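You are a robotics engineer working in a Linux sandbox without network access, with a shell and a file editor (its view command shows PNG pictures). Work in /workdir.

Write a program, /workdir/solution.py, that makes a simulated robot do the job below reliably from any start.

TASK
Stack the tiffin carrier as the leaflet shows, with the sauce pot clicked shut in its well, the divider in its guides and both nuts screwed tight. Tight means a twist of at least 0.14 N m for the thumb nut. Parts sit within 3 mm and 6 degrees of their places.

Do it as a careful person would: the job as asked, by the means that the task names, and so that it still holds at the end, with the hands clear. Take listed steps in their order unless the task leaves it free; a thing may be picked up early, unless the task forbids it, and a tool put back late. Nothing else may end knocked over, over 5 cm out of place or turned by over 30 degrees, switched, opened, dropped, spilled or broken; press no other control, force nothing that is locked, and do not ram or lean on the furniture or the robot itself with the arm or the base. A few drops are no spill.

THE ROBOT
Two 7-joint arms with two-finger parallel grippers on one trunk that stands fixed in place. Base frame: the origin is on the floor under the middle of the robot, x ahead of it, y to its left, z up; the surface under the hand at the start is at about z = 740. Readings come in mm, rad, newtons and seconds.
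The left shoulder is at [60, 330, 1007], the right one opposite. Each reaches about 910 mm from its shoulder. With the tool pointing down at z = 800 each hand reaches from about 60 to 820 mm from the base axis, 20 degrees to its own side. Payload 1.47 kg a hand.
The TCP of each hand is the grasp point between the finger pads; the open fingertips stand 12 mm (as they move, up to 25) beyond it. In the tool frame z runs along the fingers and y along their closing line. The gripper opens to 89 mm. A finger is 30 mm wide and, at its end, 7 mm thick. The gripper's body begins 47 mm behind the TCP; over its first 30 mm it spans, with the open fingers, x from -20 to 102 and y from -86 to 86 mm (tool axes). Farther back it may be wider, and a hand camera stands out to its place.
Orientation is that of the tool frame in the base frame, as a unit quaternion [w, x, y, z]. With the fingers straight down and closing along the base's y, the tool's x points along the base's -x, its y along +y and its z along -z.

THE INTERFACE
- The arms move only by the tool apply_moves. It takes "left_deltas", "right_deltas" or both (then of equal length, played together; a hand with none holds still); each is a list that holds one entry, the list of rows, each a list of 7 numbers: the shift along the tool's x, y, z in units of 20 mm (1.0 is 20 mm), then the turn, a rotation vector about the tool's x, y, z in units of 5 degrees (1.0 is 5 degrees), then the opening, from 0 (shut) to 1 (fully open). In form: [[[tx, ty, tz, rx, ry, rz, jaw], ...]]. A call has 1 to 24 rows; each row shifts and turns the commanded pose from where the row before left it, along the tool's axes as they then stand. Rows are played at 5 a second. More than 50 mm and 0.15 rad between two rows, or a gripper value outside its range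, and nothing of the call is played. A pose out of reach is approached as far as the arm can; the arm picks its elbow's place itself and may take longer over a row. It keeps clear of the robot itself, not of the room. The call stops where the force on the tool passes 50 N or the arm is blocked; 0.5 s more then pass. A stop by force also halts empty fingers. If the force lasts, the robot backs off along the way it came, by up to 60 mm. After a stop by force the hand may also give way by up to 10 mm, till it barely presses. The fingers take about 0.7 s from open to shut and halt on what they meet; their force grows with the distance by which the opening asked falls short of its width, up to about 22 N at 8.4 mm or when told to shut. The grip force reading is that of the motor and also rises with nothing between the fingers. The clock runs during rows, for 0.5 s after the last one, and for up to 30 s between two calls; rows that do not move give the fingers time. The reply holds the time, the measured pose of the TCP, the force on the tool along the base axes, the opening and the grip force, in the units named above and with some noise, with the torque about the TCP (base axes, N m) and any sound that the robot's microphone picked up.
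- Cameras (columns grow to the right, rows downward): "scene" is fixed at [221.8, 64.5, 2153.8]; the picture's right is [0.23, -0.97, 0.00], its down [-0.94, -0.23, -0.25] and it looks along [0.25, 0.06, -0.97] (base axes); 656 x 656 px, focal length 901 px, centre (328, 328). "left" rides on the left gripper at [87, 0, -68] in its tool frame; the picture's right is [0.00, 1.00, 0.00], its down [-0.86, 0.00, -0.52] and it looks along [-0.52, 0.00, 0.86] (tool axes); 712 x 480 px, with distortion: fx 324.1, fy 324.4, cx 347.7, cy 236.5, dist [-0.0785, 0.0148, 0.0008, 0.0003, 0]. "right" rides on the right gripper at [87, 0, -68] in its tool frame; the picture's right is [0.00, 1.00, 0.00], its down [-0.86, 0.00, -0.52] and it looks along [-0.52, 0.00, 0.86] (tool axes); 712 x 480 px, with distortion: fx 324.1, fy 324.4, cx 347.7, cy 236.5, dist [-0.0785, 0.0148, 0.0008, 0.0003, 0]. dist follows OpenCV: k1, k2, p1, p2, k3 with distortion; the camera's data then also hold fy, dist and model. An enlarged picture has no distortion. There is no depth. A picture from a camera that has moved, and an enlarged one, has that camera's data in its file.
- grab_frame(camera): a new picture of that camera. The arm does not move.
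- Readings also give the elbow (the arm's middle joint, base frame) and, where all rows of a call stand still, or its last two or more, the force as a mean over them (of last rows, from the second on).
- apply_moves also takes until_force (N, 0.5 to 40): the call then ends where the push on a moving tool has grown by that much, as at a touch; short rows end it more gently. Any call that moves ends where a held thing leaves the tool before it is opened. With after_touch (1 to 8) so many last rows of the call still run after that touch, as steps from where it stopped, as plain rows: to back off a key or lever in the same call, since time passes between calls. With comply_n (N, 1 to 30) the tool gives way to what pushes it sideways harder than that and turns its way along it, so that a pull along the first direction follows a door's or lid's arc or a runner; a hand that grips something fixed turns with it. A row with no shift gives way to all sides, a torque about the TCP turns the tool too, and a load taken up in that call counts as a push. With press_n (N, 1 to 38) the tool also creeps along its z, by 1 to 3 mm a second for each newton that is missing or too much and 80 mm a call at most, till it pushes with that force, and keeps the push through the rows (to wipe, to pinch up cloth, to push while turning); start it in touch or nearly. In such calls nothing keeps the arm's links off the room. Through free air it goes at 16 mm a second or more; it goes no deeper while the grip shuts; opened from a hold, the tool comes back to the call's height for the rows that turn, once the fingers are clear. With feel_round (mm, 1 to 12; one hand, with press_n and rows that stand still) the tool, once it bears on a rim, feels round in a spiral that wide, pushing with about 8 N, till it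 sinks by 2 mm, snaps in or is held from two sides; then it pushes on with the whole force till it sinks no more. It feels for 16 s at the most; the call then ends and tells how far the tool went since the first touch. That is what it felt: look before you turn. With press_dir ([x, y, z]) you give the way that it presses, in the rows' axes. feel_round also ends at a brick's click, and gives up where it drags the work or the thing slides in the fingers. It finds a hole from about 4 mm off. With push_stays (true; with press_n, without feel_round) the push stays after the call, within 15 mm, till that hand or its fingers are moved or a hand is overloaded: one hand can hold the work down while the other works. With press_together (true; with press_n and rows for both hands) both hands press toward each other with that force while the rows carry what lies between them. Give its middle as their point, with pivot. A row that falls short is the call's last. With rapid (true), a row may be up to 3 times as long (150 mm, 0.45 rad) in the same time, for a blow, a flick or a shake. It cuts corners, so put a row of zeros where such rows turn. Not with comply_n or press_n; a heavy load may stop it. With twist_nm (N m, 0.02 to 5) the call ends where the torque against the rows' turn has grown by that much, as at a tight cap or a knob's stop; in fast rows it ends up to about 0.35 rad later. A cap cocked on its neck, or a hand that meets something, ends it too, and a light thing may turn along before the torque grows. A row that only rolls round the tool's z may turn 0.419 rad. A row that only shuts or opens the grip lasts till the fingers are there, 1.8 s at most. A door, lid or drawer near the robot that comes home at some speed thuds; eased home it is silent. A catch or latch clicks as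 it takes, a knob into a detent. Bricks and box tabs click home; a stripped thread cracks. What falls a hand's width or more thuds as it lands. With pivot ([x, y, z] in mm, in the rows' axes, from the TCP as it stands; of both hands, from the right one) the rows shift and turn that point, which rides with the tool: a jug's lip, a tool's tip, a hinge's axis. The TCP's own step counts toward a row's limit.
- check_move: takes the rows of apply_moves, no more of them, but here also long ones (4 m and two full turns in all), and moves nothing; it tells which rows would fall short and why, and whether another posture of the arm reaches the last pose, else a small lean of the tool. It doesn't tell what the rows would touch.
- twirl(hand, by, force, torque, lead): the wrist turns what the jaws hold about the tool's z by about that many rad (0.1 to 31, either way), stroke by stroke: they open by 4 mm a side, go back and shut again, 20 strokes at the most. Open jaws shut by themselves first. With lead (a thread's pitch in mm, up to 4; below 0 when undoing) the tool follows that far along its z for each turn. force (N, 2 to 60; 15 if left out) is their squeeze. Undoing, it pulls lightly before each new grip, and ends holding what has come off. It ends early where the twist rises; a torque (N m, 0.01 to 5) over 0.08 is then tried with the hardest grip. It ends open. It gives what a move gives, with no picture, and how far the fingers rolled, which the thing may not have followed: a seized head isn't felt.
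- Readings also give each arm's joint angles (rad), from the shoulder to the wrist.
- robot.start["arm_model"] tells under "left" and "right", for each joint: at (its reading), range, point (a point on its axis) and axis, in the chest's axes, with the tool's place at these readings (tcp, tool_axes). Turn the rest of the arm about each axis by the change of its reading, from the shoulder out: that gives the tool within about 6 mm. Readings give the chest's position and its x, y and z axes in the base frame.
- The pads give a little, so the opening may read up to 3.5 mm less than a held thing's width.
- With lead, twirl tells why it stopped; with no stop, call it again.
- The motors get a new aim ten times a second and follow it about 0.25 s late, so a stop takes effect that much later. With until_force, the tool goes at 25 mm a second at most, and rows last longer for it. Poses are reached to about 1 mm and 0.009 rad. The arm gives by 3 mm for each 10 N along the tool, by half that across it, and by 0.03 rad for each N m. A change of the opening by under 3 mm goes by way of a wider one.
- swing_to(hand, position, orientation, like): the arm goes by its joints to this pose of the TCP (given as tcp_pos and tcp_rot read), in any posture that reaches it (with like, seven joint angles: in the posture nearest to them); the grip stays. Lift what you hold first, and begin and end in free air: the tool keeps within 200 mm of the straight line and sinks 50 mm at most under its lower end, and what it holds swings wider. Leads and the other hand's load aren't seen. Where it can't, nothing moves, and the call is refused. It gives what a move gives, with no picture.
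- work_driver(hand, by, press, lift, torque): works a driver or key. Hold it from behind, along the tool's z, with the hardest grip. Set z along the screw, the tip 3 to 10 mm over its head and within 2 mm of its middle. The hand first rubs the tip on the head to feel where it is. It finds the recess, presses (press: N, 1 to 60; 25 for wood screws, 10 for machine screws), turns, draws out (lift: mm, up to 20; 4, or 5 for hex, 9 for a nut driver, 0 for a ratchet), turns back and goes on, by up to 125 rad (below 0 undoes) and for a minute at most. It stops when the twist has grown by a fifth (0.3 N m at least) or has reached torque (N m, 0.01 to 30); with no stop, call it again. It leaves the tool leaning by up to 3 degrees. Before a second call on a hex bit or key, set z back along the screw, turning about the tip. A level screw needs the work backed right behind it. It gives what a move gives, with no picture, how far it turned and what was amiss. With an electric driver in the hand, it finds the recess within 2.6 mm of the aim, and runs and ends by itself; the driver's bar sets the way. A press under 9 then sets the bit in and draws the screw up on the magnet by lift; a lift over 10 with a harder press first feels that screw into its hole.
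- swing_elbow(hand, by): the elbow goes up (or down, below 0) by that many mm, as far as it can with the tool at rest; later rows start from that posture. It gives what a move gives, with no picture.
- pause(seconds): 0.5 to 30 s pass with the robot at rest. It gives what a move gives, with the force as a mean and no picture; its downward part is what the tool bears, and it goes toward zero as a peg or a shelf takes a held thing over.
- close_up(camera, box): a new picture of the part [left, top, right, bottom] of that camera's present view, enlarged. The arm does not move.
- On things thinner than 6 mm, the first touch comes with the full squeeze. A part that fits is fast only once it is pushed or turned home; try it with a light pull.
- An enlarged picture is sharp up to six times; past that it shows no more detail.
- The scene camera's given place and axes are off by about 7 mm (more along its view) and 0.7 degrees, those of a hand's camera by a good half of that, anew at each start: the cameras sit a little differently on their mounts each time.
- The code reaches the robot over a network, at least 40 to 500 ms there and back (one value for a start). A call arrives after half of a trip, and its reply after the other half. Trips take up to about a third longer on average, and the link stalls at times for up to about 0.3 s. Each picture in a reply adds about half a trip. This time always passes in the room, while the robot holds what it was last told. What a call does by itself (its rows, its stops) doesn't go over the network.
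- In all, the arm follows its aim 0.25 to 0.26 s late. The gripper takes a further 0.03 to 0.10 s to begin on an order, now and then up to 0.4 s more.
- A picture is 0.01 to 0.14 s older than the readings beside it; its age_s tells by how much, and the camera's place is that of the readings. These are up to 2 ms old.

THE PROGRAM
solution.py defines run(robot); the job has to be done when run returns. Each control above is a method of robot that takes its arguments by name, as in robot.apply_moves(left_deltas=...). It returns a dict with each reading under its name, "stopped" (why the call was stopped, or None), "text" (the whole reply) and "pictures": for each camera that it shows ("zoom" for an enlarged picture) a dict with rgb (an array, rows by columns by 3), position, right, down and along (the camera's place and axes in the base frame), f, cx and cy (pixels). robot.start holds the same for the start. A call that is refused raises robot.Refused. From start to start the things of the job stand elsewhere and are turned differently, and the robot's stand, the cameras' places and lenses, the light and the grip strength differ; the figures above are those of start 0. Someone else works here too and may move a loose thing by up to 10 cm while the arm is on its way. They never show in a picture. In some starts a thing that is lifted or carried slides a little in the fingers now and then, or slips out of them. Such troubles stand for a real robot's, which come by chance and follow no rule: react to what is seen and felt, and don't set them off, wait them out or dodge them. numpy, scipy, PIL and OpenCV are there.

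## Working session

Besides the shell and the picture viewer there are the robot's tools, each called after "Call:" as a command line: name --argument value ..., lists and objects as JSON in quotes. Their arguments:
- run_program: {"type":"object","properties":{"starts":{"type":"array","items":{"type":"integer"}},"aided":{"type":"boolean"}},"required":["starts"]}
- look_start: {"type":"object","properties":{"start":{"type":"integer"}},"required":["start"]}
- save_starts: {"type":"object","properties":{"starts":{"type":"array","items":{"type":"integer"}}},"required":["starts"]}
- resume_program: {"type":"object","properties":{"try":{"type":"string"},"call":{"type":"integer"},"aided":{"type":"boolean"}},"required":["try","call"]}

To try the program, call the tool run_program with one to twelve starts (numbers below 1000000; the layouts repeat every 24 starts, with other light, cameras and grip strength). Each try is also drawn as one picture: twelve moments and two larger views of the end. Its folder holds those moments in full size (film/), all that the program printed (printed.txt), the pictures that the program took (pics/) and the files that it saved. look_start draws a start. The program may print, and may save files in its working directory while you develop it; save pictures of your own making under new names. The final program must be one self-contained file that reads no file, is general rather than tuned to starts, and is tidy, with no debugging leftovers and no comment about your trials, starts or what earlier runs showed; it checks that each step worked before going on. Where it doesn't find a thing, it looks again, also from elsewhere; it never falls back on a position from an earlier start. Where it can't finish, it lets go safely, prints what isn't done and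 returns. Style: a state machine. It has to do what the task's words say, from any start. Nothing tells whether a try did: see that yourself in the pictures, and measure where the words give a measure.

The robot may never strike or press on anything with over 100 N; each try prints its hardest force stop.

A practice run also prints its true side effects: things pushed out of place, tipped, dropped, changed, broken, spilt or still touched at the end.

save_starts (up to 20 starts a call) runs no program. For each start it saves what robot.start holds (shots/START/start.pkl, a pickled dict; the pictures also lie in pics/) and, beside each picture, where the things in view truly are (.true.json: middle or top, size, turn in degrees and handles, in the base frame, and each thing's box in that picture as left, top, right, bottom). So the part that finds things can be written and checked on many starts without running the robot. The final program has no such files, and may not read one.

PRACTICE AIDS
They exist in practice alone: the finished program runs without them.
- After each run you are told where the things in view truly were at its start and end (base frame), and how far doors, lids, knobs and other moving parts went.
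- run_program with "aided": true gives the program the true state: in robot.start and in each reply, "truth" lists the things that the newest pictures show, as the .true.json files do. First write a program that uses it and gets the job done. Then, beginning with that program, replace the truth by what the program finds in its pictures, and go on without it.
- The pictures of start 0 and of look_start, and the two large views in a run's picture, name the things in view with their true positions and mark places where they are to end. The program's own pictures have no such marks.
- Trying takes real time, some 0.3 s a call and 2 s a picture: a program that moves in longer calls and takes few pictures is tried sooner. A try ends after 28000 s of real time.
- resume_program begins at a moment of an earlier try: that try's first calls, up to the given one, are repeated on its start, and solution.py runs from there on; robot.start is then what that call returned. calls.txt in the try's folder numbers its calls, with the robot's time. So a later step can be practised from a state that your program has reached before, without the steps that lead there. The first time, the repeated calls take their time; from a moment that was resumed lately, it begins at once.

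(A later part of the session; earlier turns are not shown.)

```bash
cd /workdir; wc -l src/*.py; cat src/a_base.py src/b_parts.py
```

```text
  116 src/a_base.py
  262 src/b_parts.py
  475 src/c_vision.py
  127 src/d_room.py
  441 src/e_arm.py
  163 src/f_plan.py
  523 src/g_job.py
 2107 total
"""Stack the tiffin carrier in the leaflet's order and screw its two nuts tight.

Lengths are in mm and angles in rad. A pose is a 4 x 4 matrix. A part's own frame has its origin
in the middle of its underside, z up, and x along its ears or its length.
"""
import contextlib
import itertools
from dataclasses import dataclass
from enum import Enum, auto

import cv2
import numpy as np
from scipy import ndimage
from scipy.spatial.transform import Rotation

TABLE_Z = 740.0
WORK_X = (240.0, 1000.0)
WORK_Y = (-380.0, 620.0)
X_AXIS, Y_AXIS, Z_AXIS = np.eye(3)
DEG = np.pi / 180


class Trouble(Exception):
    """A step did not go as it should; the message says what was seen or felt.

    `remedy` is the state to go on with, where the usual recovery would not help.
    """

    def __init__(self, message, remedy=None):
        super().__init__(message)
        self.remedy = remedy


class NoWay(Trouble):
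    """An arm has found no way to a pose."""


# ------------------------------------------------------------------------------------ geometry

def unit(v):
    return v / np.maximum(np.linalg.norm(v, axis=-1, keepdims=True), 1e-12)


def wrap(angle, period=2 * np.pi):
    return (angle + period / 2) % period - period / 2


def turn(rotvec):
    return cv2.Rodrigues(np.asarray(rotvec, float))[0]


def rotvec_of(rotation):
    return Rotation.from_matrix(rotation[:3, :3]).as_rotvec()


def pose(position=(0, 0, 0), rotation=None):
    matrix = np.eye(4)
    matrix[:3, 3] = position
    if rotation is not None:
        matrix[:3, :3] = rotation
    return matrix


def level_pose(position, yaw=0.0):
    return pose(position, turn(Z_AXIS * yaw))


def inverse(matrix):
    return pose(-matrix[:3, :3].T @ matrix[:3, 3], matrix[:3, :3].T)


def moved(matrix, points):
    return np.asarray(points) @ matrix[:3, :3].T + matrix[:3, 3]


def shifted(matrix, shift):
    return pose(matrix[:3, 3] + shift, matrix[:3, :3])


def raised(matrix, height):
    return shifted(matrix, Z_AXIS * height)


def yaw_of(matrix):
    return np.arctan2(matrix[1, 0], matrix[0, 0])


def tilt_of(matrix):
    return np.arccos(np.clip(matrix[2, 2], -1, 1))


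def between(start, end, share):
    rotation = start[:3, :3] @ turn(share * rotvec_of(inverse(start) @ end))
    return pose(start[:3, 3] + share * (end[:3, 3] - start[:3, 3]), rotation)


def alike(one, other, distance, angle):
    step = inverse(one) @ other
    return np.linalg.norm(step[:3, 3]) < distance and np.linalg.norm(rotvec_of(step)) < angle


def ring(radius, z, count=24, first=0.0, last=2 * np.pi):
    angles = first + (np.arange(count) + 0.5) / count * (last - first)
    return np.stack([radius * np.cos(angles), radius * np.sin(angles), np.full(count, float(z))], 1)


def tool_down(heading, lean=0.0, towards=0.0):
    """Fingers down, camera side at `heading`, the tips leaning out by `lean` at azimuth `towards`."""
    axis = np.array([np.sin(towards), -np.cos(towards), 0.0])
    return turn(axis * lean) @ turn(Z_AXIS * heading) @ np.diag([1.0, -1.0, -1.0])


def tip_reach(opening):
    """How far the fingertips stand beyond the TCP; they swing on 55 mm links."""
    return np.sqrt(55.0 ** 2 - (opening / 2 - 8.6) ** 2) - 29.7


# --------------------------------------------------------------------------------------- parts

POST_X, POST_RADIUS, POST_TOP = 69.0, 3.0, 184.0
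PLATE_TOP = 8.0
TIN_HEIGHT, TIN_INSIDE, TIN_OUTSIDE, EAR_TOP = 45.0, 54.0, 56.3, 40.0
TIN_PITCH, TIN_FLOOR = 41.0, 4.0
HOLE_RADIUS = 4.25
BAR_TOP = 3.5
THREAD_RUN = 6.7


@dataclass
class Edge:
    """Points on a visible edge, its direction, the way off the part, and the part's colour there."""
    points: np.ndarray
    along: np.ndarray
    outward: np.ndarray
    colour: str


def arc(radius, z, colour, count=40, span=(0.0, 2 * np.pi), x=0.0, hollow=False):
    points = ring(radius, z, count, *span)
    outward = unit(points * [1, 1, 0])
    return Edge(points + X_AXIS * x, np.cross(Z_AXIS, outward), -outward if hollow else outward, colour)


def segment(start, end, outward, colour, count=8):
    start, end = np.array(start, float), np.array(end, float)
    points = start + (np.arange(count)[:, None] + 0.5) / count * (end - start)
    return Edge(points, np.tile(unit(end - start), (count, 1)),
                np.tile(np.array(outward, float), (count, 1)), colour)


def facing(eye, radius, x=0.0):
    """The span of angles of an upright cylinder's side that the eye sees."""
    middle = np.arctan2(eye[1], eye[0] - x)
    half = np.arccos(min(1.0, radius / max(np.hypot(eye[0] - x, eye[1]), 1e-6)))
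    return middle - half, middle + half


def flanks(eye, radius, bottom, top, colour, count, x=0.0):
    sides = [np.array([np.cos(a), np.sin(a), 0.0]) for a in facing(eye, radius, x)]
    return [segment(side * radius + [x, 0, bottom], side * radius + [x, 0, top], side, colour, count)
            for side in sides]


def cylinder(eye, radius, bottom, top, colour):
    first, last = facing(eye, radius)
    edges = [arc(radius, top, colour, 36, (last, first + 2 * np.pi))]
    if last - first > 0.3:
        edges.append(arc(radius, bottom, colour, 24, (first, last)))
    if np.hypot(eye[0], eye[1]) > 0.4 * eye[2] + radius:
        edges += flanks(eye, radius, bottom, top, colour, 4)
    return edges


def lug(side, start, end, half_width, z, holed=True):
    """A flat steel end that reaches along x, with the post's hole in it."""
    edges = [segment([side * end, 1 - half_width, z], [side * end, half_width - 1, z],
                     X_AXIS * side, 'steel')]
    edges += [segment([side * start, y * half_width, z], [side * (end - 1), y * half_width, z],
                      Y_AXIS * y, 'steel') for y in (-1, 1)]
    if holed:
        edges.append(arc(HOLE_RADIUS, z, 'steel', 18, x=side * POST_X, hollow=True))
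    return edges


def post_edges(eye, lowest, places=(-POST_X, POST_X)):
    edges = []
    for x in places:
        edges += flanks(eye, POST_RADIUS, lowest, POST_TOP - 3, 'any', 16, x)
        edges.append(arc(2, POST_TOP, 'any', 16, x=x))
    return edges


def frame_edges(eye):
    edges = [arc(60, 6.7, 'steel', 30, (a + 0.3, a + np.pi - 0.3)) for a in (0, np.pi)]
    for side in (-1, 1):
        edges += lug(side, 62, 81, 13, 6, holed=False)
    return edges + post_edges(eye, 30)


def tin_edges(eye):
    edges = [arc(TIN_INSIDE, TIN_HEIGHT, 'cream', 80)]
    for side in (-1, 1):
        edges += lug(side, 61, 80, 11, EAR_TOP)
    return edges


def pot_edges(eye):
    return cylinder(eye, 18, 0, 25, 'orange') + [arc(16.5, 25, 'any', 36), arc(18, 25, 'any', 16, facing(eye, 24))]


def stopper_edges(eye):
    return cylinder(eye, 18, 6.3, 14.1, 'blue') + [arc(17.5, 14.6, 'any', 14, facing(eye, 24))]


def nut_edges(eye):
    return cylinder(eye, 12.5, 7, 17, 'gold') + [arc(3.35, 17, 'any', 14),
                                                 arc(12.5, 17, 'any', 14, facing(eye, 18))]


def lid_edges(eye):
    return cylinder(eye, 16.8, 11, 23.7, 'navy') + [arc(56, 6, 'cream', 70)]


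def brow(eye, centre, radius, along, half, outward, colour):
    """The outline of a rounded edge that runs `half` mm either way from `centre`."""
    normal = unit(np.cross(along, eye - centre))
    normal *= np.sign(normal @ outward)
    middle = centre + radius * normal
    return segment(middle - half * along, middle + half * along, normal, colour, 12)


def handle_edges(eye):
    edges = []
    for side in (-1, 1):
        hidden_to = side * (eye[0] + (side * 35.5 - eye[0]) * (eye[2] - BAR_TOP) / (eye[2] - 41))
        if hidden_to < 78:
            edges += lug(side, max(42, hidden_to), 81, 12, BAR_TOP, holed=hidden_to < 63)
        z = 39 if side * eye[1] < 9 else 31
        edges.append(brow(eye, np.array([0, side * 5, z]), 4, X_AXIS, 26, Y_AXIS * side, 'wood'))
        if side * eye[0] > 40:
            edges += [segment([side * x, -7, 39], [side * x, 7, 39], -X_AXIS * side, colour, 12)
                      for x, colour in ((32.5, 'steel'), (35.5, 'any'))]
        elif side * eye[0] < -20:
            edges.append(brow(eye, np.array([side * 28.5, 0, 39]), 4, Y_AXIS, 4.5, X_AXIS * side, 'wood'))
    return edges


def divider_edges(eye):
    """The outline of a plate; its lower edge, which stands in a slot, is left out."""
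    edges = []
    for side in (-1, 1):
        if side * eye[1] < 1.5:
            edges.append(segment([-47, side * 1.5, 34], [47, side * 1.5, 34], Y_AXIS * side, 'red', 24))
        else:
            edges += [segment([end * 37, side * 1.5, 0], [end * 47, side * 1.5, 0], -Z_AXIS, 'red', 4)
                      for end in (-1, 1)]
        if side * eye[0] < 49:
            edges.append(segment([side * 49, -1, 33.5], [side * 49, 1, 33.5], X_AXIS * side, 'red', 4))
        else:
            edges.append(segment([side * 49, -1, 0.5], [side * 49, 1, 0.5], X_AXIS * side, 'red', 4))
        for face in (-1, 1):
            end_seen, face_seen = side * eye[0] > 49, face * eye[1] > 1.5
            if end_seen != face_seen:
                edges.append(segment([side * 49, face * 1.5, 3], [side * 49, face * 1.5, 31],
                                     Y_AXIS * face if end_seen else X_AXIS * side, 'red'))
    return edges


@dataclass(frozen=True)
class Grip:
    """How to take a part: its width there, the fingertips' height, and spots as (x, y, heading)."""
    width: float
    tips: float
    spots: tuple
    margin: float = 9.0

    def tools(self, lean=0.0):
        """The tool's poses in the part's frame, the tips leaning out to the camera's side."""
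        for x, y, heading in self.spots:
            rotation = tool_down(heading, lean, heading)
            ahead = min(9, 25 * np.sin(lean)) * np.cos(lean)
            tips = [x + ahead * np.cos(heading), y + ahead * np.sin(heading), self.tips + 15 * np.sin(lean)]
            yield pose(tips - rotation[:, 2] * tip_reach(self.width), rotation)


def by_rim(*angles):
    spots = [(54.3 * np.cos(a), 54.3 * np.sin(a), a + side) for a in np.radians([*angles, *np.add(angles, 180)])
             for side in (-np.pi / 2, np.pi / 2)]
    return Grip(4.8, 24.0, tuple(spots))


def all_round(width, tips):
    return Grip(width, tips, tuple((0, 0, heading) for heading in np.arange(24) * 15 * DEG))


def across(width, tips, heading=0.0):
    return Grip(width, tips, ((0, 0, heading), (0, 0, heading + np.pi)))


@dataclass(frozen=True)
class Kind:
    """What is known of a part: its look, its bulk as upright cylinders (x, radius, top), its grips."""
    name: str
    colour: str
    edges: object
    bulk: tuple
    grips: tuple = ()
    round: bool = False

    @property
    def radius(self):
        return max(abs(x) + radius for x, radius, _ in self.bulk)

    @property
    def height(self):
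        return max(top for _, _, top in self.bulk)

    @property
    def outline(self):
        """Points round the part, with a little to spare."""
        return np.vstack([ring(radius + 3, z, 12) + X_AXIS * x for x, radius, top in self.bulk for z in (0, top)])


TIN_BULK = ((0, 57, 45), (-POST_X, 15, 40), (POST_X, 15, 40))
FRAME = Kind('frame', 'steel', frame_edges, ((0, 60, 8), (-POST_X, 16, 6), (POST_X, 16, 6),
                                             (-POST_X, 3, POST_TOP), (POST_X, 3, POST_TOP)))
GREEN_TIN = Kind('green tin', 'green', tin_edges, TIN_BULK, (by_rim(90),))
YELLOW_TIN = Kind('yellow tin', 'gold', tin_edges, TIN_BULK, (by_rim(62, 118),))
PINK_TIN = Kind('pink tin', 'pink', tin_edges, TIN_BULK, (by_rim(90),))
POT = Kind('sauce pot', 'orange', pot_edges, ((0, 18, 25),), (all_round(36, 10),), True)
STOPPER = Kind('stopper', 'blue', stopper_edges, ((0, 18, 15),), (all_round(36, 7.3),), True)
DIVIDER = Kind('divider', 'red', divider_edges, tuple((x, 6, 34) for x in range(-44, 45, 11)), (across(3, 17),))
LID = Kind('lid', 'navy', lid_edges, ((0, 56, 6), (0, 17, 24)), (all_round(33.6, 9),), True)
HANDLE = Kind('handle', 'wood', handle_edges,
              tuple((x, 14, 43 if abs(x) < 30 else 4) for x in range(-69, 70, 23)),
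              (across(18, 24), across(71, 18, np.pi / 2)))
NUT = Kind('nut', 'gold', nut_edges, ((0, 12.5, 17),), (all_round(25, 7),), True)
TINS = (GREEN_TIN, YELLOW_TIN, PINK_TIN)


@dataclass(frozen=True)
class Step:
    """One step of the leaflet: a part and its seat, in the frame's axes.

    The part is led to its seat by `guide`, which it first meets `entry` mm higher up. A tin's foot
    then has to find the tin that it `nests` in. `push` is the force that seats the part, and
    `leeway` how far over its seat it may then seem to be.
    """
    kind: Kind
    guide: Kind
    z: float
    entry: float
    nests: Kind = None
    x: float = 0.0
    yaw: float = 0.0
    push: float = 3.0
    leeway: float = 2.0


def tin_step(level):
    z = PLATE_TOP + level * TIN_PITCH
    return Step(TINS[level], FRAME, z, POST_TOP - z - EAR_TOP + 2.5, TINS[level - 1] if level else None)


LID_Z = PLATE_TOP + 3 * TIN_PITCH
HANDLE_Z = LID_Z + 24
NUT_Z = HANDLE_Z + 4.2
STEPS = (
    tin_step(0),
    Step(POT, GREEN_TIN, PLATE_TOP + TIN_FLOOR, 7),
    Step(STOPPER, POT, PLATE_TOP + TIN_FLOOR + 25 - 6.3, 6.3, push=14.0, leeway=1.3),
    tin_step(1),
    Step(DIVIDER, YELLOW_TIN, PLATE_TOP + TIN_PITCH + TIN_FLOOR, 29, yaw=np.pi / 2, leeway=12.0),
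    tin_step(2),
    Step(LID, PINK_TIN, LID_Z, 4),
    Step(HANDLE, FRAME, HANDLE_Z, POST_TOP - HANDLE_Z),
    *(Step(NUT, FRAME, NUT_Z, POST_TOP - NUT_Z, x=x, push=5.0) for x in (-POST_X, POST_X)),
)
```

```bash
cd /workdir; cat src/c_vision.py
```

```text
# -------------------------------------------------------------------------------------- vision

# Colours as (hue, hue tolerance, least and most saturation) in log(R/G), log(B/G) from neutral.
COLOURS = {
    'steel': (0, 360, -1, 0.105), 'cream': (0, 360, -1, 0.125), 'pale': (0, 360, -1, 0.145),
    'table': (-53, 22, 0.125, 0.28), 'wood': (-42, 11, 0.36, 0.72), 'orange': (-54, 11, 0.76, 9),
    'gold': (-79, 12, 0.55, 9), 'red': (-10, 15, 0.5, 9), 'pink': (4, 20, 0.27, 0.66),
    'green': (-146, 20, 0.27, 9), 'blue': (134, 22, 0.42, 9), 'navy': (128, 28, 0.16, 0.42),
}
TABLE_TINT = np.array([0.115, -0.155])


def log_tint(rgb):
    logs = np.log(rgb + 4.0)
    return np.stack([logs[..., 0] - logs[..., 1], logs[..., 2] - logs[..., 1]], -1)


def grid_points(x_range, y_range, z, cell):
    xs, ys = np.arange(*x_range, cell), np.arange(*y_range, cell)
    return np.stack([*np.meshgrid(xs, ys, indexing='ij'), np.full((len(xs), len(ys)), float(z))], -1)


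def gripper_boxes(opening):
    """What a hand camera sees of its own gripper, as ranges along the tool's axes."""
    half, tip = opening / 2, tip_reach(opening)
    boxes = [((-22, 22), (-54, 54), (-50, -44))]
    for side in (-1, 1):
        boxes += [((-16, 16), (side * (half - 0.5), side * (half + 14)), (tip - 40, tip + 1)),
                  ((-14, 14), (side * (half / 2), side * (half + 32)), (-46, tip - 37))]
    return boxes


class View:
    """A picture, with the place of its camera and what may hide things in it.

    That is the hand's own gripper, and `screens`: upright cylinders as (x, y, radius, top).
    """

    def __init__(self, shot, camera, neutral=(0.0, 0.0), tool=None, opening=0.0):
        self.rgb = cv2.GaussianBlur(np.asarray(shot['rgb'], np.float32), (0, 0), 0.9)
        self.size = np.array(self.rgb.shape[1::-1])
        self.camera, self.neutral, self.tool, self.screens = camera, np.array(neutral), tool, ()
        self.focal = np.array([shot['f'], shot.get('fy', shot['f'])])
        self.centre = np.array([shot['cx'], shot['cy']]) - 0.5
        self.dist = np.array(shot['dist'], float) if 'dist' in shot else np.zeros(5)
        self.mask = np.zeros(self.rgb.shape[:2], np.uint8)
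        for box in gripper_boxes(opening) if tool is not None else ():
            self.hide(moved(tool, list(itertools.product(*box))))

    @property
    def eye(self):
        return self.camera[:3, 3]

    def depth(self, points):
        return (points - self.eye) @ self.camera[:3, 2]

    def project(self, points):
        local = (points - self.eye) @ self.camera[:3, :3]
        flat = local[..., :2] / np.maximum(local[..., 2:], 1e-3)
        r2 = np.minimum((flat ** 2).sum(-1, keepdims=True), 4.0)
        return self.centre + self.focal * flat * (1 + self.dist[0] * r2 + self.dist[1] * r2 ** 2)

    def inside(self, pixels, margin=0):
        return ((pixels >= margin) & (pixels <= self.size - 1 - margin)).all(-1)

    def hidden(self, pixels):
        """Which pixels show this camera's own fingers or gripper body."""
        columns, rows = np.clip(np.rint(pixels), 0, self.size - 1).astype(int).T
        return self.mask[rows, columns].T > 0

    def hide(self, points):
        """Count the outline of these points as hidden."""
        corners = np.clip(self.project(points), -3e4, 3e4).astype(np.int32)
        cv2.fillConvexPoly(self.mask, cv2.convexHull(corners), 1)

    def screened(self, points, x, y, radius, top):
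        """Which points lie behind the wall of an upright cylinder."""
        start, ray = points[..., :2] - (x, y), self.eye - points
        a, b, c = (ray[..., :2] ** 2).sum(-1), (start * ray[..., :2]).sum(-1), (start ** 2).sum(-1) - radius ** 2
        share = (-b - np.sign(c) * np.sqrt(np.abs(b * b - a * c))) / np.maximum(a, 1e-9)
        return (b * b > a * c) & (share > 0) & (share < 1) & (points[..., 2] + share * ray[..., 2] < top)

    def shows(self, points, margin=2):
        pixels = self.project(points)
        shown = self.inside(pixels, margin) & ~self.hidden(pixels)
        for screen in self.screens:
            shown &= ~self.screened(points, *screen)
        return shown

    def sample(self, pixels):
        grid = pixels.astype(np.float32).reshape(len(pixels), -1, 2)
        colours = cv2.remap(self.rgb, grid, None, cv2.INTER_LINEAR, borderMode=cv2.BORDER_REPLICATE)
        return colours.reshape(pixels.shape[:-1] + (3,))

    def likeness(self, rgb, colour):
        """How much each of these pixels has the named colour, from 0 to 1."""
        hue, tolerance, least, most = COLOURS[colour]
        tint = log_tint(rgb) - self.neutral
        strength = np.hypot(tint[..., 0], tint[..., 1])
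        off = np.abs(wrap(np.arctan2(tint[..., 1], tint[..., 0]) / DEG - hue, 360))
        margins = [(tolerance - off) / 6, (strength - least) / 0.05, (most - strength) / 0.05]
        return np.clip(0.5 + np.minimum.reduce(margins), 0, 1)

    def share(self, points, colour):
        """The share of these points that have the colour; nan if too few of them show."""
        seen = self.shows(points)
        if seen.sum() < max(3, 0.25 * len(points)):
            return np.nan
        return float(self.likeness(self.sample(self.project(points[seen])), colour).mean())


class Plan:
    """A view redrawn as seen from straight above, true to scale at one height."""

    def __init__(self, view, z, cell=1.5):
        self.view, self.z, self.cell = view, z, cell
        rough = grid_points(WORK_X, WORK_Y, z, 20)
        hits = rough[view.inside(view.project(rough))]
        if not len(hits):
            hits = rough[0, :1]
        self.points = grid_points(*zip(hits.min(0)[:2] - 20, hits.max(0)[:2] + 20), z, cell)
        pixels = view.project(self.points)
        self.seen = view.shows(self.points, 0)
        self.rgb = view.sample(pixels)

    def likeness(self, colour):
        return self.view.likeness(self.rgb, colour).astype(np.float32) * self.seen

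    def blobs(self, colour, bridge=0.0):
        """Each patch of the colour that lies wholly in view, as (middle, yaw, length, width, area).

        Gaps of up to `bridge` mm do not part a patch.
        """
        coloured = self.likeness(colour) > 0.5
        joined = ndimage.maximum_filter(coloured, 1 + int(bridge / self.cell))
        labels = ndimage.label(joined, np.ones((3, 3)))[0] * coloured
        rim = ~ndimage.binary_erosion(self.seen)
        for number, box in enumerate(ndimage.find_objects(labels), 1):
            patch = labels[box] == number
            if patch.sum() * self.cell ** 2 < 80 or (patch & rim[box]).sum() * self.cell > 12:
                continue
            middle, (length, width), angle = cv2.minAreaRect(self.points[box][patch][:, :2].astype(np.float32))
            if width > length:
                length, width, angle = width, length, angle + 90
            yield (np.array([*middle, self.z]), angle * DEG, length + self.cell, width + self.cell,
                   patch.sum() * self.cell ** 2)

    def discs(self, radius):
        """The middles of uncoloured discs of this radius, the clearest first."""
        steps = np.arange(-round((radius + 10) / self.cell), round((radius + 10) / self.cell) + 1)
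        distance = np.hypot(*np.meshgrid(steps, steps)) * self.cell
        plain, seen = self.likeness('pale'), self.seen.astype(np.float32)
        shares = []
        for low, high in ((radius - 22, radius - 2), (radius + 2, radius + 9)):
            band = ((distance > low) & (distance < high)).astype(np.float32)
            total, count = (cv2.filter2D(a, -1, band, borderType=cv2.BORDER_CONSTANT) for a in (plain, seen))
            shares.append(np.where(count > 0.7 * band.sum(), total / np.maximum(count, 1), np.nan))
        score = np.nan_to_num(shares[0] - shares[1])
        peaks = (score > 0.3) & (score == ndimage.maximum_filter(score, int(60 / self.cell)))
        return self.points[peaks][np.argsort(-score[peaks])]


def ear_yaw(view, middle):
    """The direction of the two steel ears round this point, and how plainly they show."""
    patch = np.array([[x, y, 0.0] for x in (-77, -74, -63, 63, 74, 77) for y in (-8, -4, 4, 8)])
    beside = np.array([[x, y, 0.0] for x in (-76, -68, 68, 76) for y in (-18, 18)])
    yaws = np.arange(0, np.pi, 2 * DEG)
    scores = np.array([[view.share(moved(level_pose(middle, yaw), marks), 'cream')
                        for marks in (patch, beside)] for yaw in yaws])
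    scores = ndimage.uniform_filter1d(np.nan_to_num(scores[:, 0] - 0.7 * scores[:, 1]), 3, mode='wrap')
    return yaws[scores.argmax()], scores.max()


def tin_colour(view, place, least=0.15):
    """Which tin this is, by the colour of its outside; None if less than that share of it shows."""
    first, last = facing(moved(inverse(place), view.eye), TIN_OUTSIDE)
    wall = moved(place, np.vstack([ring(TIN_OUTSIDE, z, 30, first, last) for z in (10, 20, 30)]))
    shares = np.nan_to_num([view.share(wall, kind.colour) for kind in TINS])
    return TINS[shares.argmax()] if shares.max() > least else None


def neutral_tint(view):
    """The tint that grey things have in this camera, taken from the table's wood."""
    plan = Plan(view, TABLE_Z, 8)
    tints = log_tint(plan.rgb[plan.seen])
    tints = tints[(np.abs(tints - [0.29, -0.29]) < 0.21).all(1)]
    table = np.median(tints, 0)
    return np.median(tints[np.linalg.norm(tints - table, axis=1) < 0.06], 0) - TABLE_TINT


def spot(view, kind):
    """Rough poses of all parts on the table that may be of this kind."""
    found = []
    if kind is FRAME:
        for middle in Plan(view, TABLE_Z + PLATE_TOP).discs(60):
            yaw, score = ear_yaw(view, middle)
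            place = level_pose([*middle[:2], TABLE_Z], yaw)
            if score > 0.25 and tin_colour(view, place) is None:
                found.append(place)
    elif kind in TINS:
        for middle in Plan(view, TABLE_Z + TIN_HEIGHT).discs(TIN_INSIDE):
            yaw, score = ear_yaw(view, middle - Z_AXIS * (TIN_HEIGHT - EAR_TOP))
            place = level_pose([*middle[:2], TABLE_Z], yaw)
            if score > 0.25 and tin_colour(view, place) in (kind, None):
                found.append(place)
    else:
        found = spot_by_colour(view, kind, TABLE_Z)
    return found


# For parts found by their colour: its height, the range of length and width, and the filled share.
BLOB_SHAPES = {
    POT: (12.5, (30, 70), (27, 46), 0.5), STOPPER: (10, (30, 50), (28, 44), 0.6),
    NUT: (12, (20, 42), (19, 33), 0.6), LID: (15, (27, 58), (24, 42), 0.5),
    HANDLE: (35, (50, 80), (10, 38), 0.55), DIVIDER: (18, (75, 150), (1.5, 55), 0.3),
}
HOLDER_FLOOR = 4.0


def spot_by_colour(view, kind, floor):
    """Rough poses of the parts of a kind that stand on the height `floor`."""
    found = []
    z, lengths, widths, filled = BLOB_SHAPES[kind]
    for middle, yaw, length, width, area in Plan(view, floor + z).blobs(kind.colour, 15 if kind is DIVIDER else 0):
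        place = level_pose([*middle[:2], floor + (HOLDER_FLOOR if kind is DIVIDER else 0)], yaw)
        if (lengths[0] < length < lengths[1] and widths[0] < width < widths[1]
                and area > filled * length * width and surroundings_fit(view, kind, place)):
            found.append(place)
    return found


def surroundings_fit(view, kind, place):
    if kind is LID:
        return view.share(moved(place, ring(42, 6)), 'cream') > 0.6
    if kind is HANDLE:
        bar = [[side * x, y, BAR_TOP] for side in (-1, 1) for x in (50, 55, 60) for y in (-5, 0, 5)]
        return view.share(moved(place, bar), 'cream') > 0.3
    around = moved(place, ring(kind.radius + 12, kind.height / 2))
    return view.share(around, kind.colour) < 0.2 and view.share(around, 'table') > 0.3


def spot_carrier(view, stacked):
    """Rough poses of the frame under these parts, given as (kind, pose): by its handle, or its top tin."""
    kind, top = [(kind, place[2, 3]) for kind, place in stacked if kind in (*TINS, HANDLE)][-1]
    if kind is HANDLE:
        return [raised(place, TABLE_Z - top) for place in spot_by_colour(view, HANDLE, top)]
    found = []
    for middle in Plan(view, top + TIN_HEIGHT).discs(TIN_INSIDE):
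        yaw, score = ear_yaw(view, middle - Z_AXIS * (TIN_HEIGHT - EAR_TOP))
        if score > 0.25:
            found.append(level_pose([*middle[:2], TABLE_Z], yaw))
    return found


def edge_points(edges, place, eye):
    return moved(place, np.vstack([edge.points for edge in edges(moved(inverse(place), eye))]))


class Trace:
    """The edge strength that a view shows across each edge point of a model at a guessed pose."""
    STEP = 0.5

    def __init__(self, view, edges, place, reach):
        groups = edges(moved(inverse(place), view.eye))
        points = moved(place, np.vstack([g.points for g in groups]))
        along, outward = (np.vstack([getattr(g, key) for g in groups]) @ place[:3, :3].T
                          for key in ('along', 'outward'))
        colours = np.concatenate([[g.colour] * len(g.points) for g in groups])
        pixels = view.project(points)
        normals = unit(view.project(points + 0.05 * along) - pixels) @ np.array([[0, 1], [-1, 0]])
        normals *= np.sign(((view.project(points + 0.05 * outward) - pixels) * normals).sum(1))[:, None]
        keep = view.shows(points, 6)
        self.view, self.points, self.pixels, self.normals = view, points[keep], pixels[keep], normals[keep]
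        self.per_mm = view.focal[0] / np.maximum(view.depth(self.points), 20)
        self.half = int((reach * self.per_mm.max(initial=1) + 4) / self.STEP)
        self.offsets = np.arange(-self.half, self.half + 1) * self.STEP
        self.strength = np.zeros((0, len(self.offsets)))
        if keep.any():
            self.strength = self._strength(colours[keep])

    def _strength(self, colours):
        lines = self.pixels[:, None] + self.offsets[None, :, None] * self.normals[:, None]
        rgb = self.view.sample(lines)
        slope = np.linalg.norm(ndimage.gaussian_filter1d(rgb, 1.5, axis=1, order=1), axis=2) / self.STEP
        strength = slope / (0.02 * rgb.mean(2) + 1.0)
        for colour in set(colours) - {'any'}:
            rows = colours == colour
            like = self.view.likeness(ndimage.uniform_filter1d(rgb[rows], 3, axis=1), colour)
            weight = (0.25 + 0.75 * np.roll(like, 6, 1)) * (1 - 0.6 * np.roll(like, -6, 1))
            strength[rows] *= ndimage.gaussian_filter1d(weight, 4, axis=1)
        self.slope = slope
        return strength * (self.view.inside(lines, 2) & ~self.view.hidden(lines))

    def gain(self, twists, origin):
        """Pixels that each point moves across its edge for a unit of each twist about `origin`."""
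        speeds = twists[:, None, :3] + np.cross(twists[:, None, 3:], self.points - origin)
        shift = self.view.project(self.points + 1e-3 * speeds) - self.pixels
        return (shift * self.normals).sum(-1).T / 1e-3

    def support(self, shifts, slack):
        """How well the edges show if the points move by each column of `shifts`."""
        width = max(1, int(slack * np.median(self.per_mm) / self.STEP))
        soft = self.strength / (self.strength + 1.5)
        soft = ndimage.uniform_filter1d(ndimage.maximum_filter1d(soft, width, axis=1), width, axis=1)
        index = np.clip(np.rint(shifts / self.STEP).astype(int) + self.half, 0, 2 * self.half)
        return np.take_along_axis(soft, index, 1).sum(0)

    def nearest(self, reach):
        """The offset of the likeliest edge near each point, and whether there is one."""
        spread = np.maximum(reach * self.per_mm, 2.0)[:, None]
        peaks = (self.slope >= np.roll(self.slope, 1, 1)) & (self.slope >= np.roll(self.slope, -1, 1))
        score = peaks * np.sqrt(self.strength) * np.exp(-(self.offsets / spread) ** 2)
        best = np.clip(score.argmax(1), 1, 2 * self.half - 1)
        left, middle, right = (np.take_along_axis(self.slope, best[:, None] + k, 1)[:, 0] for k in (-1, 0, 1))
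        fine = np.clip(0.5 * (left - right) / np.minimum(left - 2 * middle + right, -1e-6), -1, 1)
        return self.offsets[best] + fine * self.STEP, score.max(1) > 0.4


def freedom(axes, shift=(0, 0, 0), rotation=(0, 0, 0)):
    """Twists along and about the given axes, each as large as the pose may be off that way."""
    twists = [np.r_[axes[:3, k] * size, 0, 0, 0] for k, size in enumerate(shift) if size]
    return np.array(twists + [np.r_[0, 0, 0, axes[:3, k] * size] for k, size in enumerate(rotation) if size])


def twisted(place, twist, origin):
    spin = turn(twist[3:])
    return pose(origin + twist[:3] + spin @ (place[:3, 3] - origin), spin @ place[:3, :3])


def search(views, edges, place, twists, origin, reach):
    """The pose on a grid over the given twists at which the model's edges show best."""
    steps = np.linspace(-1, 1, 41 if len(twists) < 3 else 21)
    grid = np.array(list(itertools.product(steps, repeat=len(twists))))
    support = -0.5 * (grid ** 2).sum(1)
    for view in views:
        trace = Trace(view, edges, place, 1.8 * reach)
        if len(trace.points):
            support += trace.support(trace.gain(twists, origin) @ grid.T, reach * (steps[1] - steps[0]))
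    return twisted(place, grid[support.argmax()] @ twists, origin)


def edge_rows(trace, reach):
    """Each point's offset from its edge in pixels, and the weight that it deserves."""
    offsets, found = trace.nearest(reach)
    sigma = np.maximum(0.5, 0.3 * reach * trace.per_mm)
    return offsets, found / (sigma * (1 + (offsets / sigma) ** 2 / 4))


def fit(views, edges, guess, loose, fine=None, origin=None):
    """Fit a model to the views: a search over the twists `loose`, then least squares over `fine`.

    Returns the pose and the share of the model's visible edges that the pictures bear out.
    """
    origin = guess[:3, 3] if origin is None else origin
    fine = loose if fine is None else fine
    reach = np.linalg.norm(loose[:, :3], axis=1).max()
    place = search(views, edges, guess, loose, origin, reach)
    place = search(views, edges, place, 0.3 * loose, origin, 0.3 * reach)
    total, agree = np.zeros(len(fine)), []
    for reach in (1.2, 0.8, 0.6, 0.4, 0.4):
        rows, wanted, agree = [np.eye(len(fine))], [-total], []
        for trace in (Trace(view, edges, place, 2 * reach) for view in views):
            if len(trace.points):
                offsets, weights = edge_rows(trace, reach)
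                rows.append(trace.gain(fine, origin) * weights[:, None])
                wanted.append(offsets * weights)
                agree += list((weights > 0) & (np.abs(offsets) < np.maximum(1.2, 0.35 * trace.per_mm)))
        step = np.linalg.lstsq(np.vstack(rows), np.concatenate(wanted), rcond=None)[0]
        total += step
        place = twisted(place, step @ fine, origin)
    return place, np.sum(agree) / max(len(agree), 30)


def on_table(kind, slack=6.0):
    """The ways in which a rough pose of a part that stands level may be off."""
    return freedom(np.eye(3), (slack, slack, 0), (0, 0, 0 if kind.round else slack / kind.radius))


def fit_level(view, kind, guess, slack, edges=None):
    """Fit a part that stands level. The divider's thin ends are found only once its sides have been."""
    place, agreement = fit([view], edges or kind.edges, guess, on_table(kind, slack))
    if kind is DIVIDER:
        return fit([view], kind.edges, place, freedom(place, (2 * slack, 1, 0), (0, 0, 0.02)))
    return place, agreement


def fit_roughly(view, kind, guess, slack):
    """Fit a part that stands level to a view whose camera may be off along its own axis too."""
    place = fit([view], kind.edges, guess, on_table(kind, slack))[0]
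    return fit([view], kind.edges, place, freedom(view.camera, (slack / 3, slack / 3, 1.2 * slack)),
               freedom(np.eye(3), (slack, slack, slack), np.array([0.002, 0.002, 0.01]) * slack))


def adjust_camera(views, edges, places):
    """One adjustment of a camera's mount, and of the pose of the part that it saw.

    `places` are the part's poses as fitted in each view alone. Returns the common pose and the
    share of the edges that agree with it; the views take over the new mount.
    """
    mount = inverse(views[0].tool) @ views[0].camera
    place = level_pose([*np.mean([p[:2, 3] for p in places], 0), TABLE_Z], yaw_of(places[0]))
    of_part = freedom(np.eye(3), (20, 20, 0.3), (0, 0, 0.1))
    traces = [Trace(view, edges, alone, 1.2) for view, alone in zip(views, places)]
    sightings = []
    for trace, alone in zip(traces, places):
        offsets, weights = edge_rows(trace, 0.5)
        sightings.append((moved(inverse(alone), trace.points), trace.pixels + offsets[:, None] * trace.normals,
                          0.15 * weights))
    total = np.zeros(10)
    for _ in range(4):
        rows, wanted, agree = [np.eye(10)], [-total], []
        for view, trace, (points, seen, weights) in zip(views, traces, sightings):
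            trace.points = moved(place, points)
            trace.pixels = view.project(trace.points)
            offsets = ((seen - trace.pixels) * trace.normals).sum(1)
            of_camera = freedom(view.camera, (5, 5, 5), (0.01, 0.01, 0.01))
            gains = [trace.gain(of_part, place[:3, 3]), -trace.gain(of_camera, view.eye)]
            rows.append(np.hstack(gains) * weights[:, None])
            wanted.append(offsets * weights)
            agree += list(np.abs(offsets) < 0.5 * trace.per_mm)
        step = np.linalg.lstsq(np.vstack(rows), np.concatenate(wanted), rcond=None)[0]
        total += step
        place = twisted(place, step[:4] @ of_part, place[:3, 3])
        mount = mount @ pose(5 * step[4:7], turn(0.01 * step[7:]))
        for view in views:
            view.camera = view.tool @ mount
    return place, np.mean(agree)


def calibrate(views, tin):
    """Correct the views' camera from how they show a tin; returns the share of edges that agree."""
    for slack in (15, 4, 2, 1):
        places = [fit_roughly(view, PINK_TIN, tin, slack)[0] for view in views]
        tin, agreement = adjust_camera(views, tin_edges, places)
    return agreement


def clarity(view, edges, place):
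    """How strongly the model's edges show at this pose."""
    trace = Trace(view, edges, place, 1.0)
    near = np.abs(trace.offsets) <= 0.35 * trace.per_mm[:, None]
    return np.log1p(trace.strength * near).max(1).sum() / max(len(near), 30)


def slides(kind, tool, hold, size):
    """The twists by which a part may slide along the pads, out of them, and tip between them.

    A tin turns as its curved wall slides along.
    """
    twists = freedom(tool, (size, 0, size), (0, 0.02 * size, 0))
    if kind in TINS:
        twists[0, 3:] = tool[:3, 2] * size / hold[1, 3]
    return twists


def read_hold(view, kind, guess, slack):
    """A held part's pose in the tool's frame as the picture has it, and how well the edges agree."""
    fine = np.vstack([slides(kind, view.tool, guess, 2), freedom(view.tool, (0.7, 0.3, 0), (0.01, 0, 0.01))])
    pads = moved(view.tool, [0, 0, tip_reach(kind.grips[0].width) - 7])
    place, agreement = fit([view], kind.edges, view.tool @ guess, slides(kind, view.tool, guess, slack), fine, pads)
    return inverse(view.tool) @ place, agreement


def follow_hold(view, kind, before):
    """A held part's pose in the tool's frame, and how well the edges agree; `before` unless it has plainly slid.

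    Things behind the part may pass for its edges, so the wide search is made only where the narrow one leaves doubt.
    """
    readings = [read_hold(view, kind, before, 4)]
    if readings[0][1] < 0.8 or not alike(readings[0][0], before, 2, 3 * DEG):
        readings.append(read_hold(view, kind, before, 10))
    then, *now = (clarity(view, kind.edges, view.tool @ hold) for hold in (before, *(hold for hold, _ in readings)))
    (seen, agreement), best = max(zip(readings, now), key=lambda entry: entry[0][1] * entry[1])
    return seen if agreement > 0.6 and best > then + 0.25 else before, agreement
```

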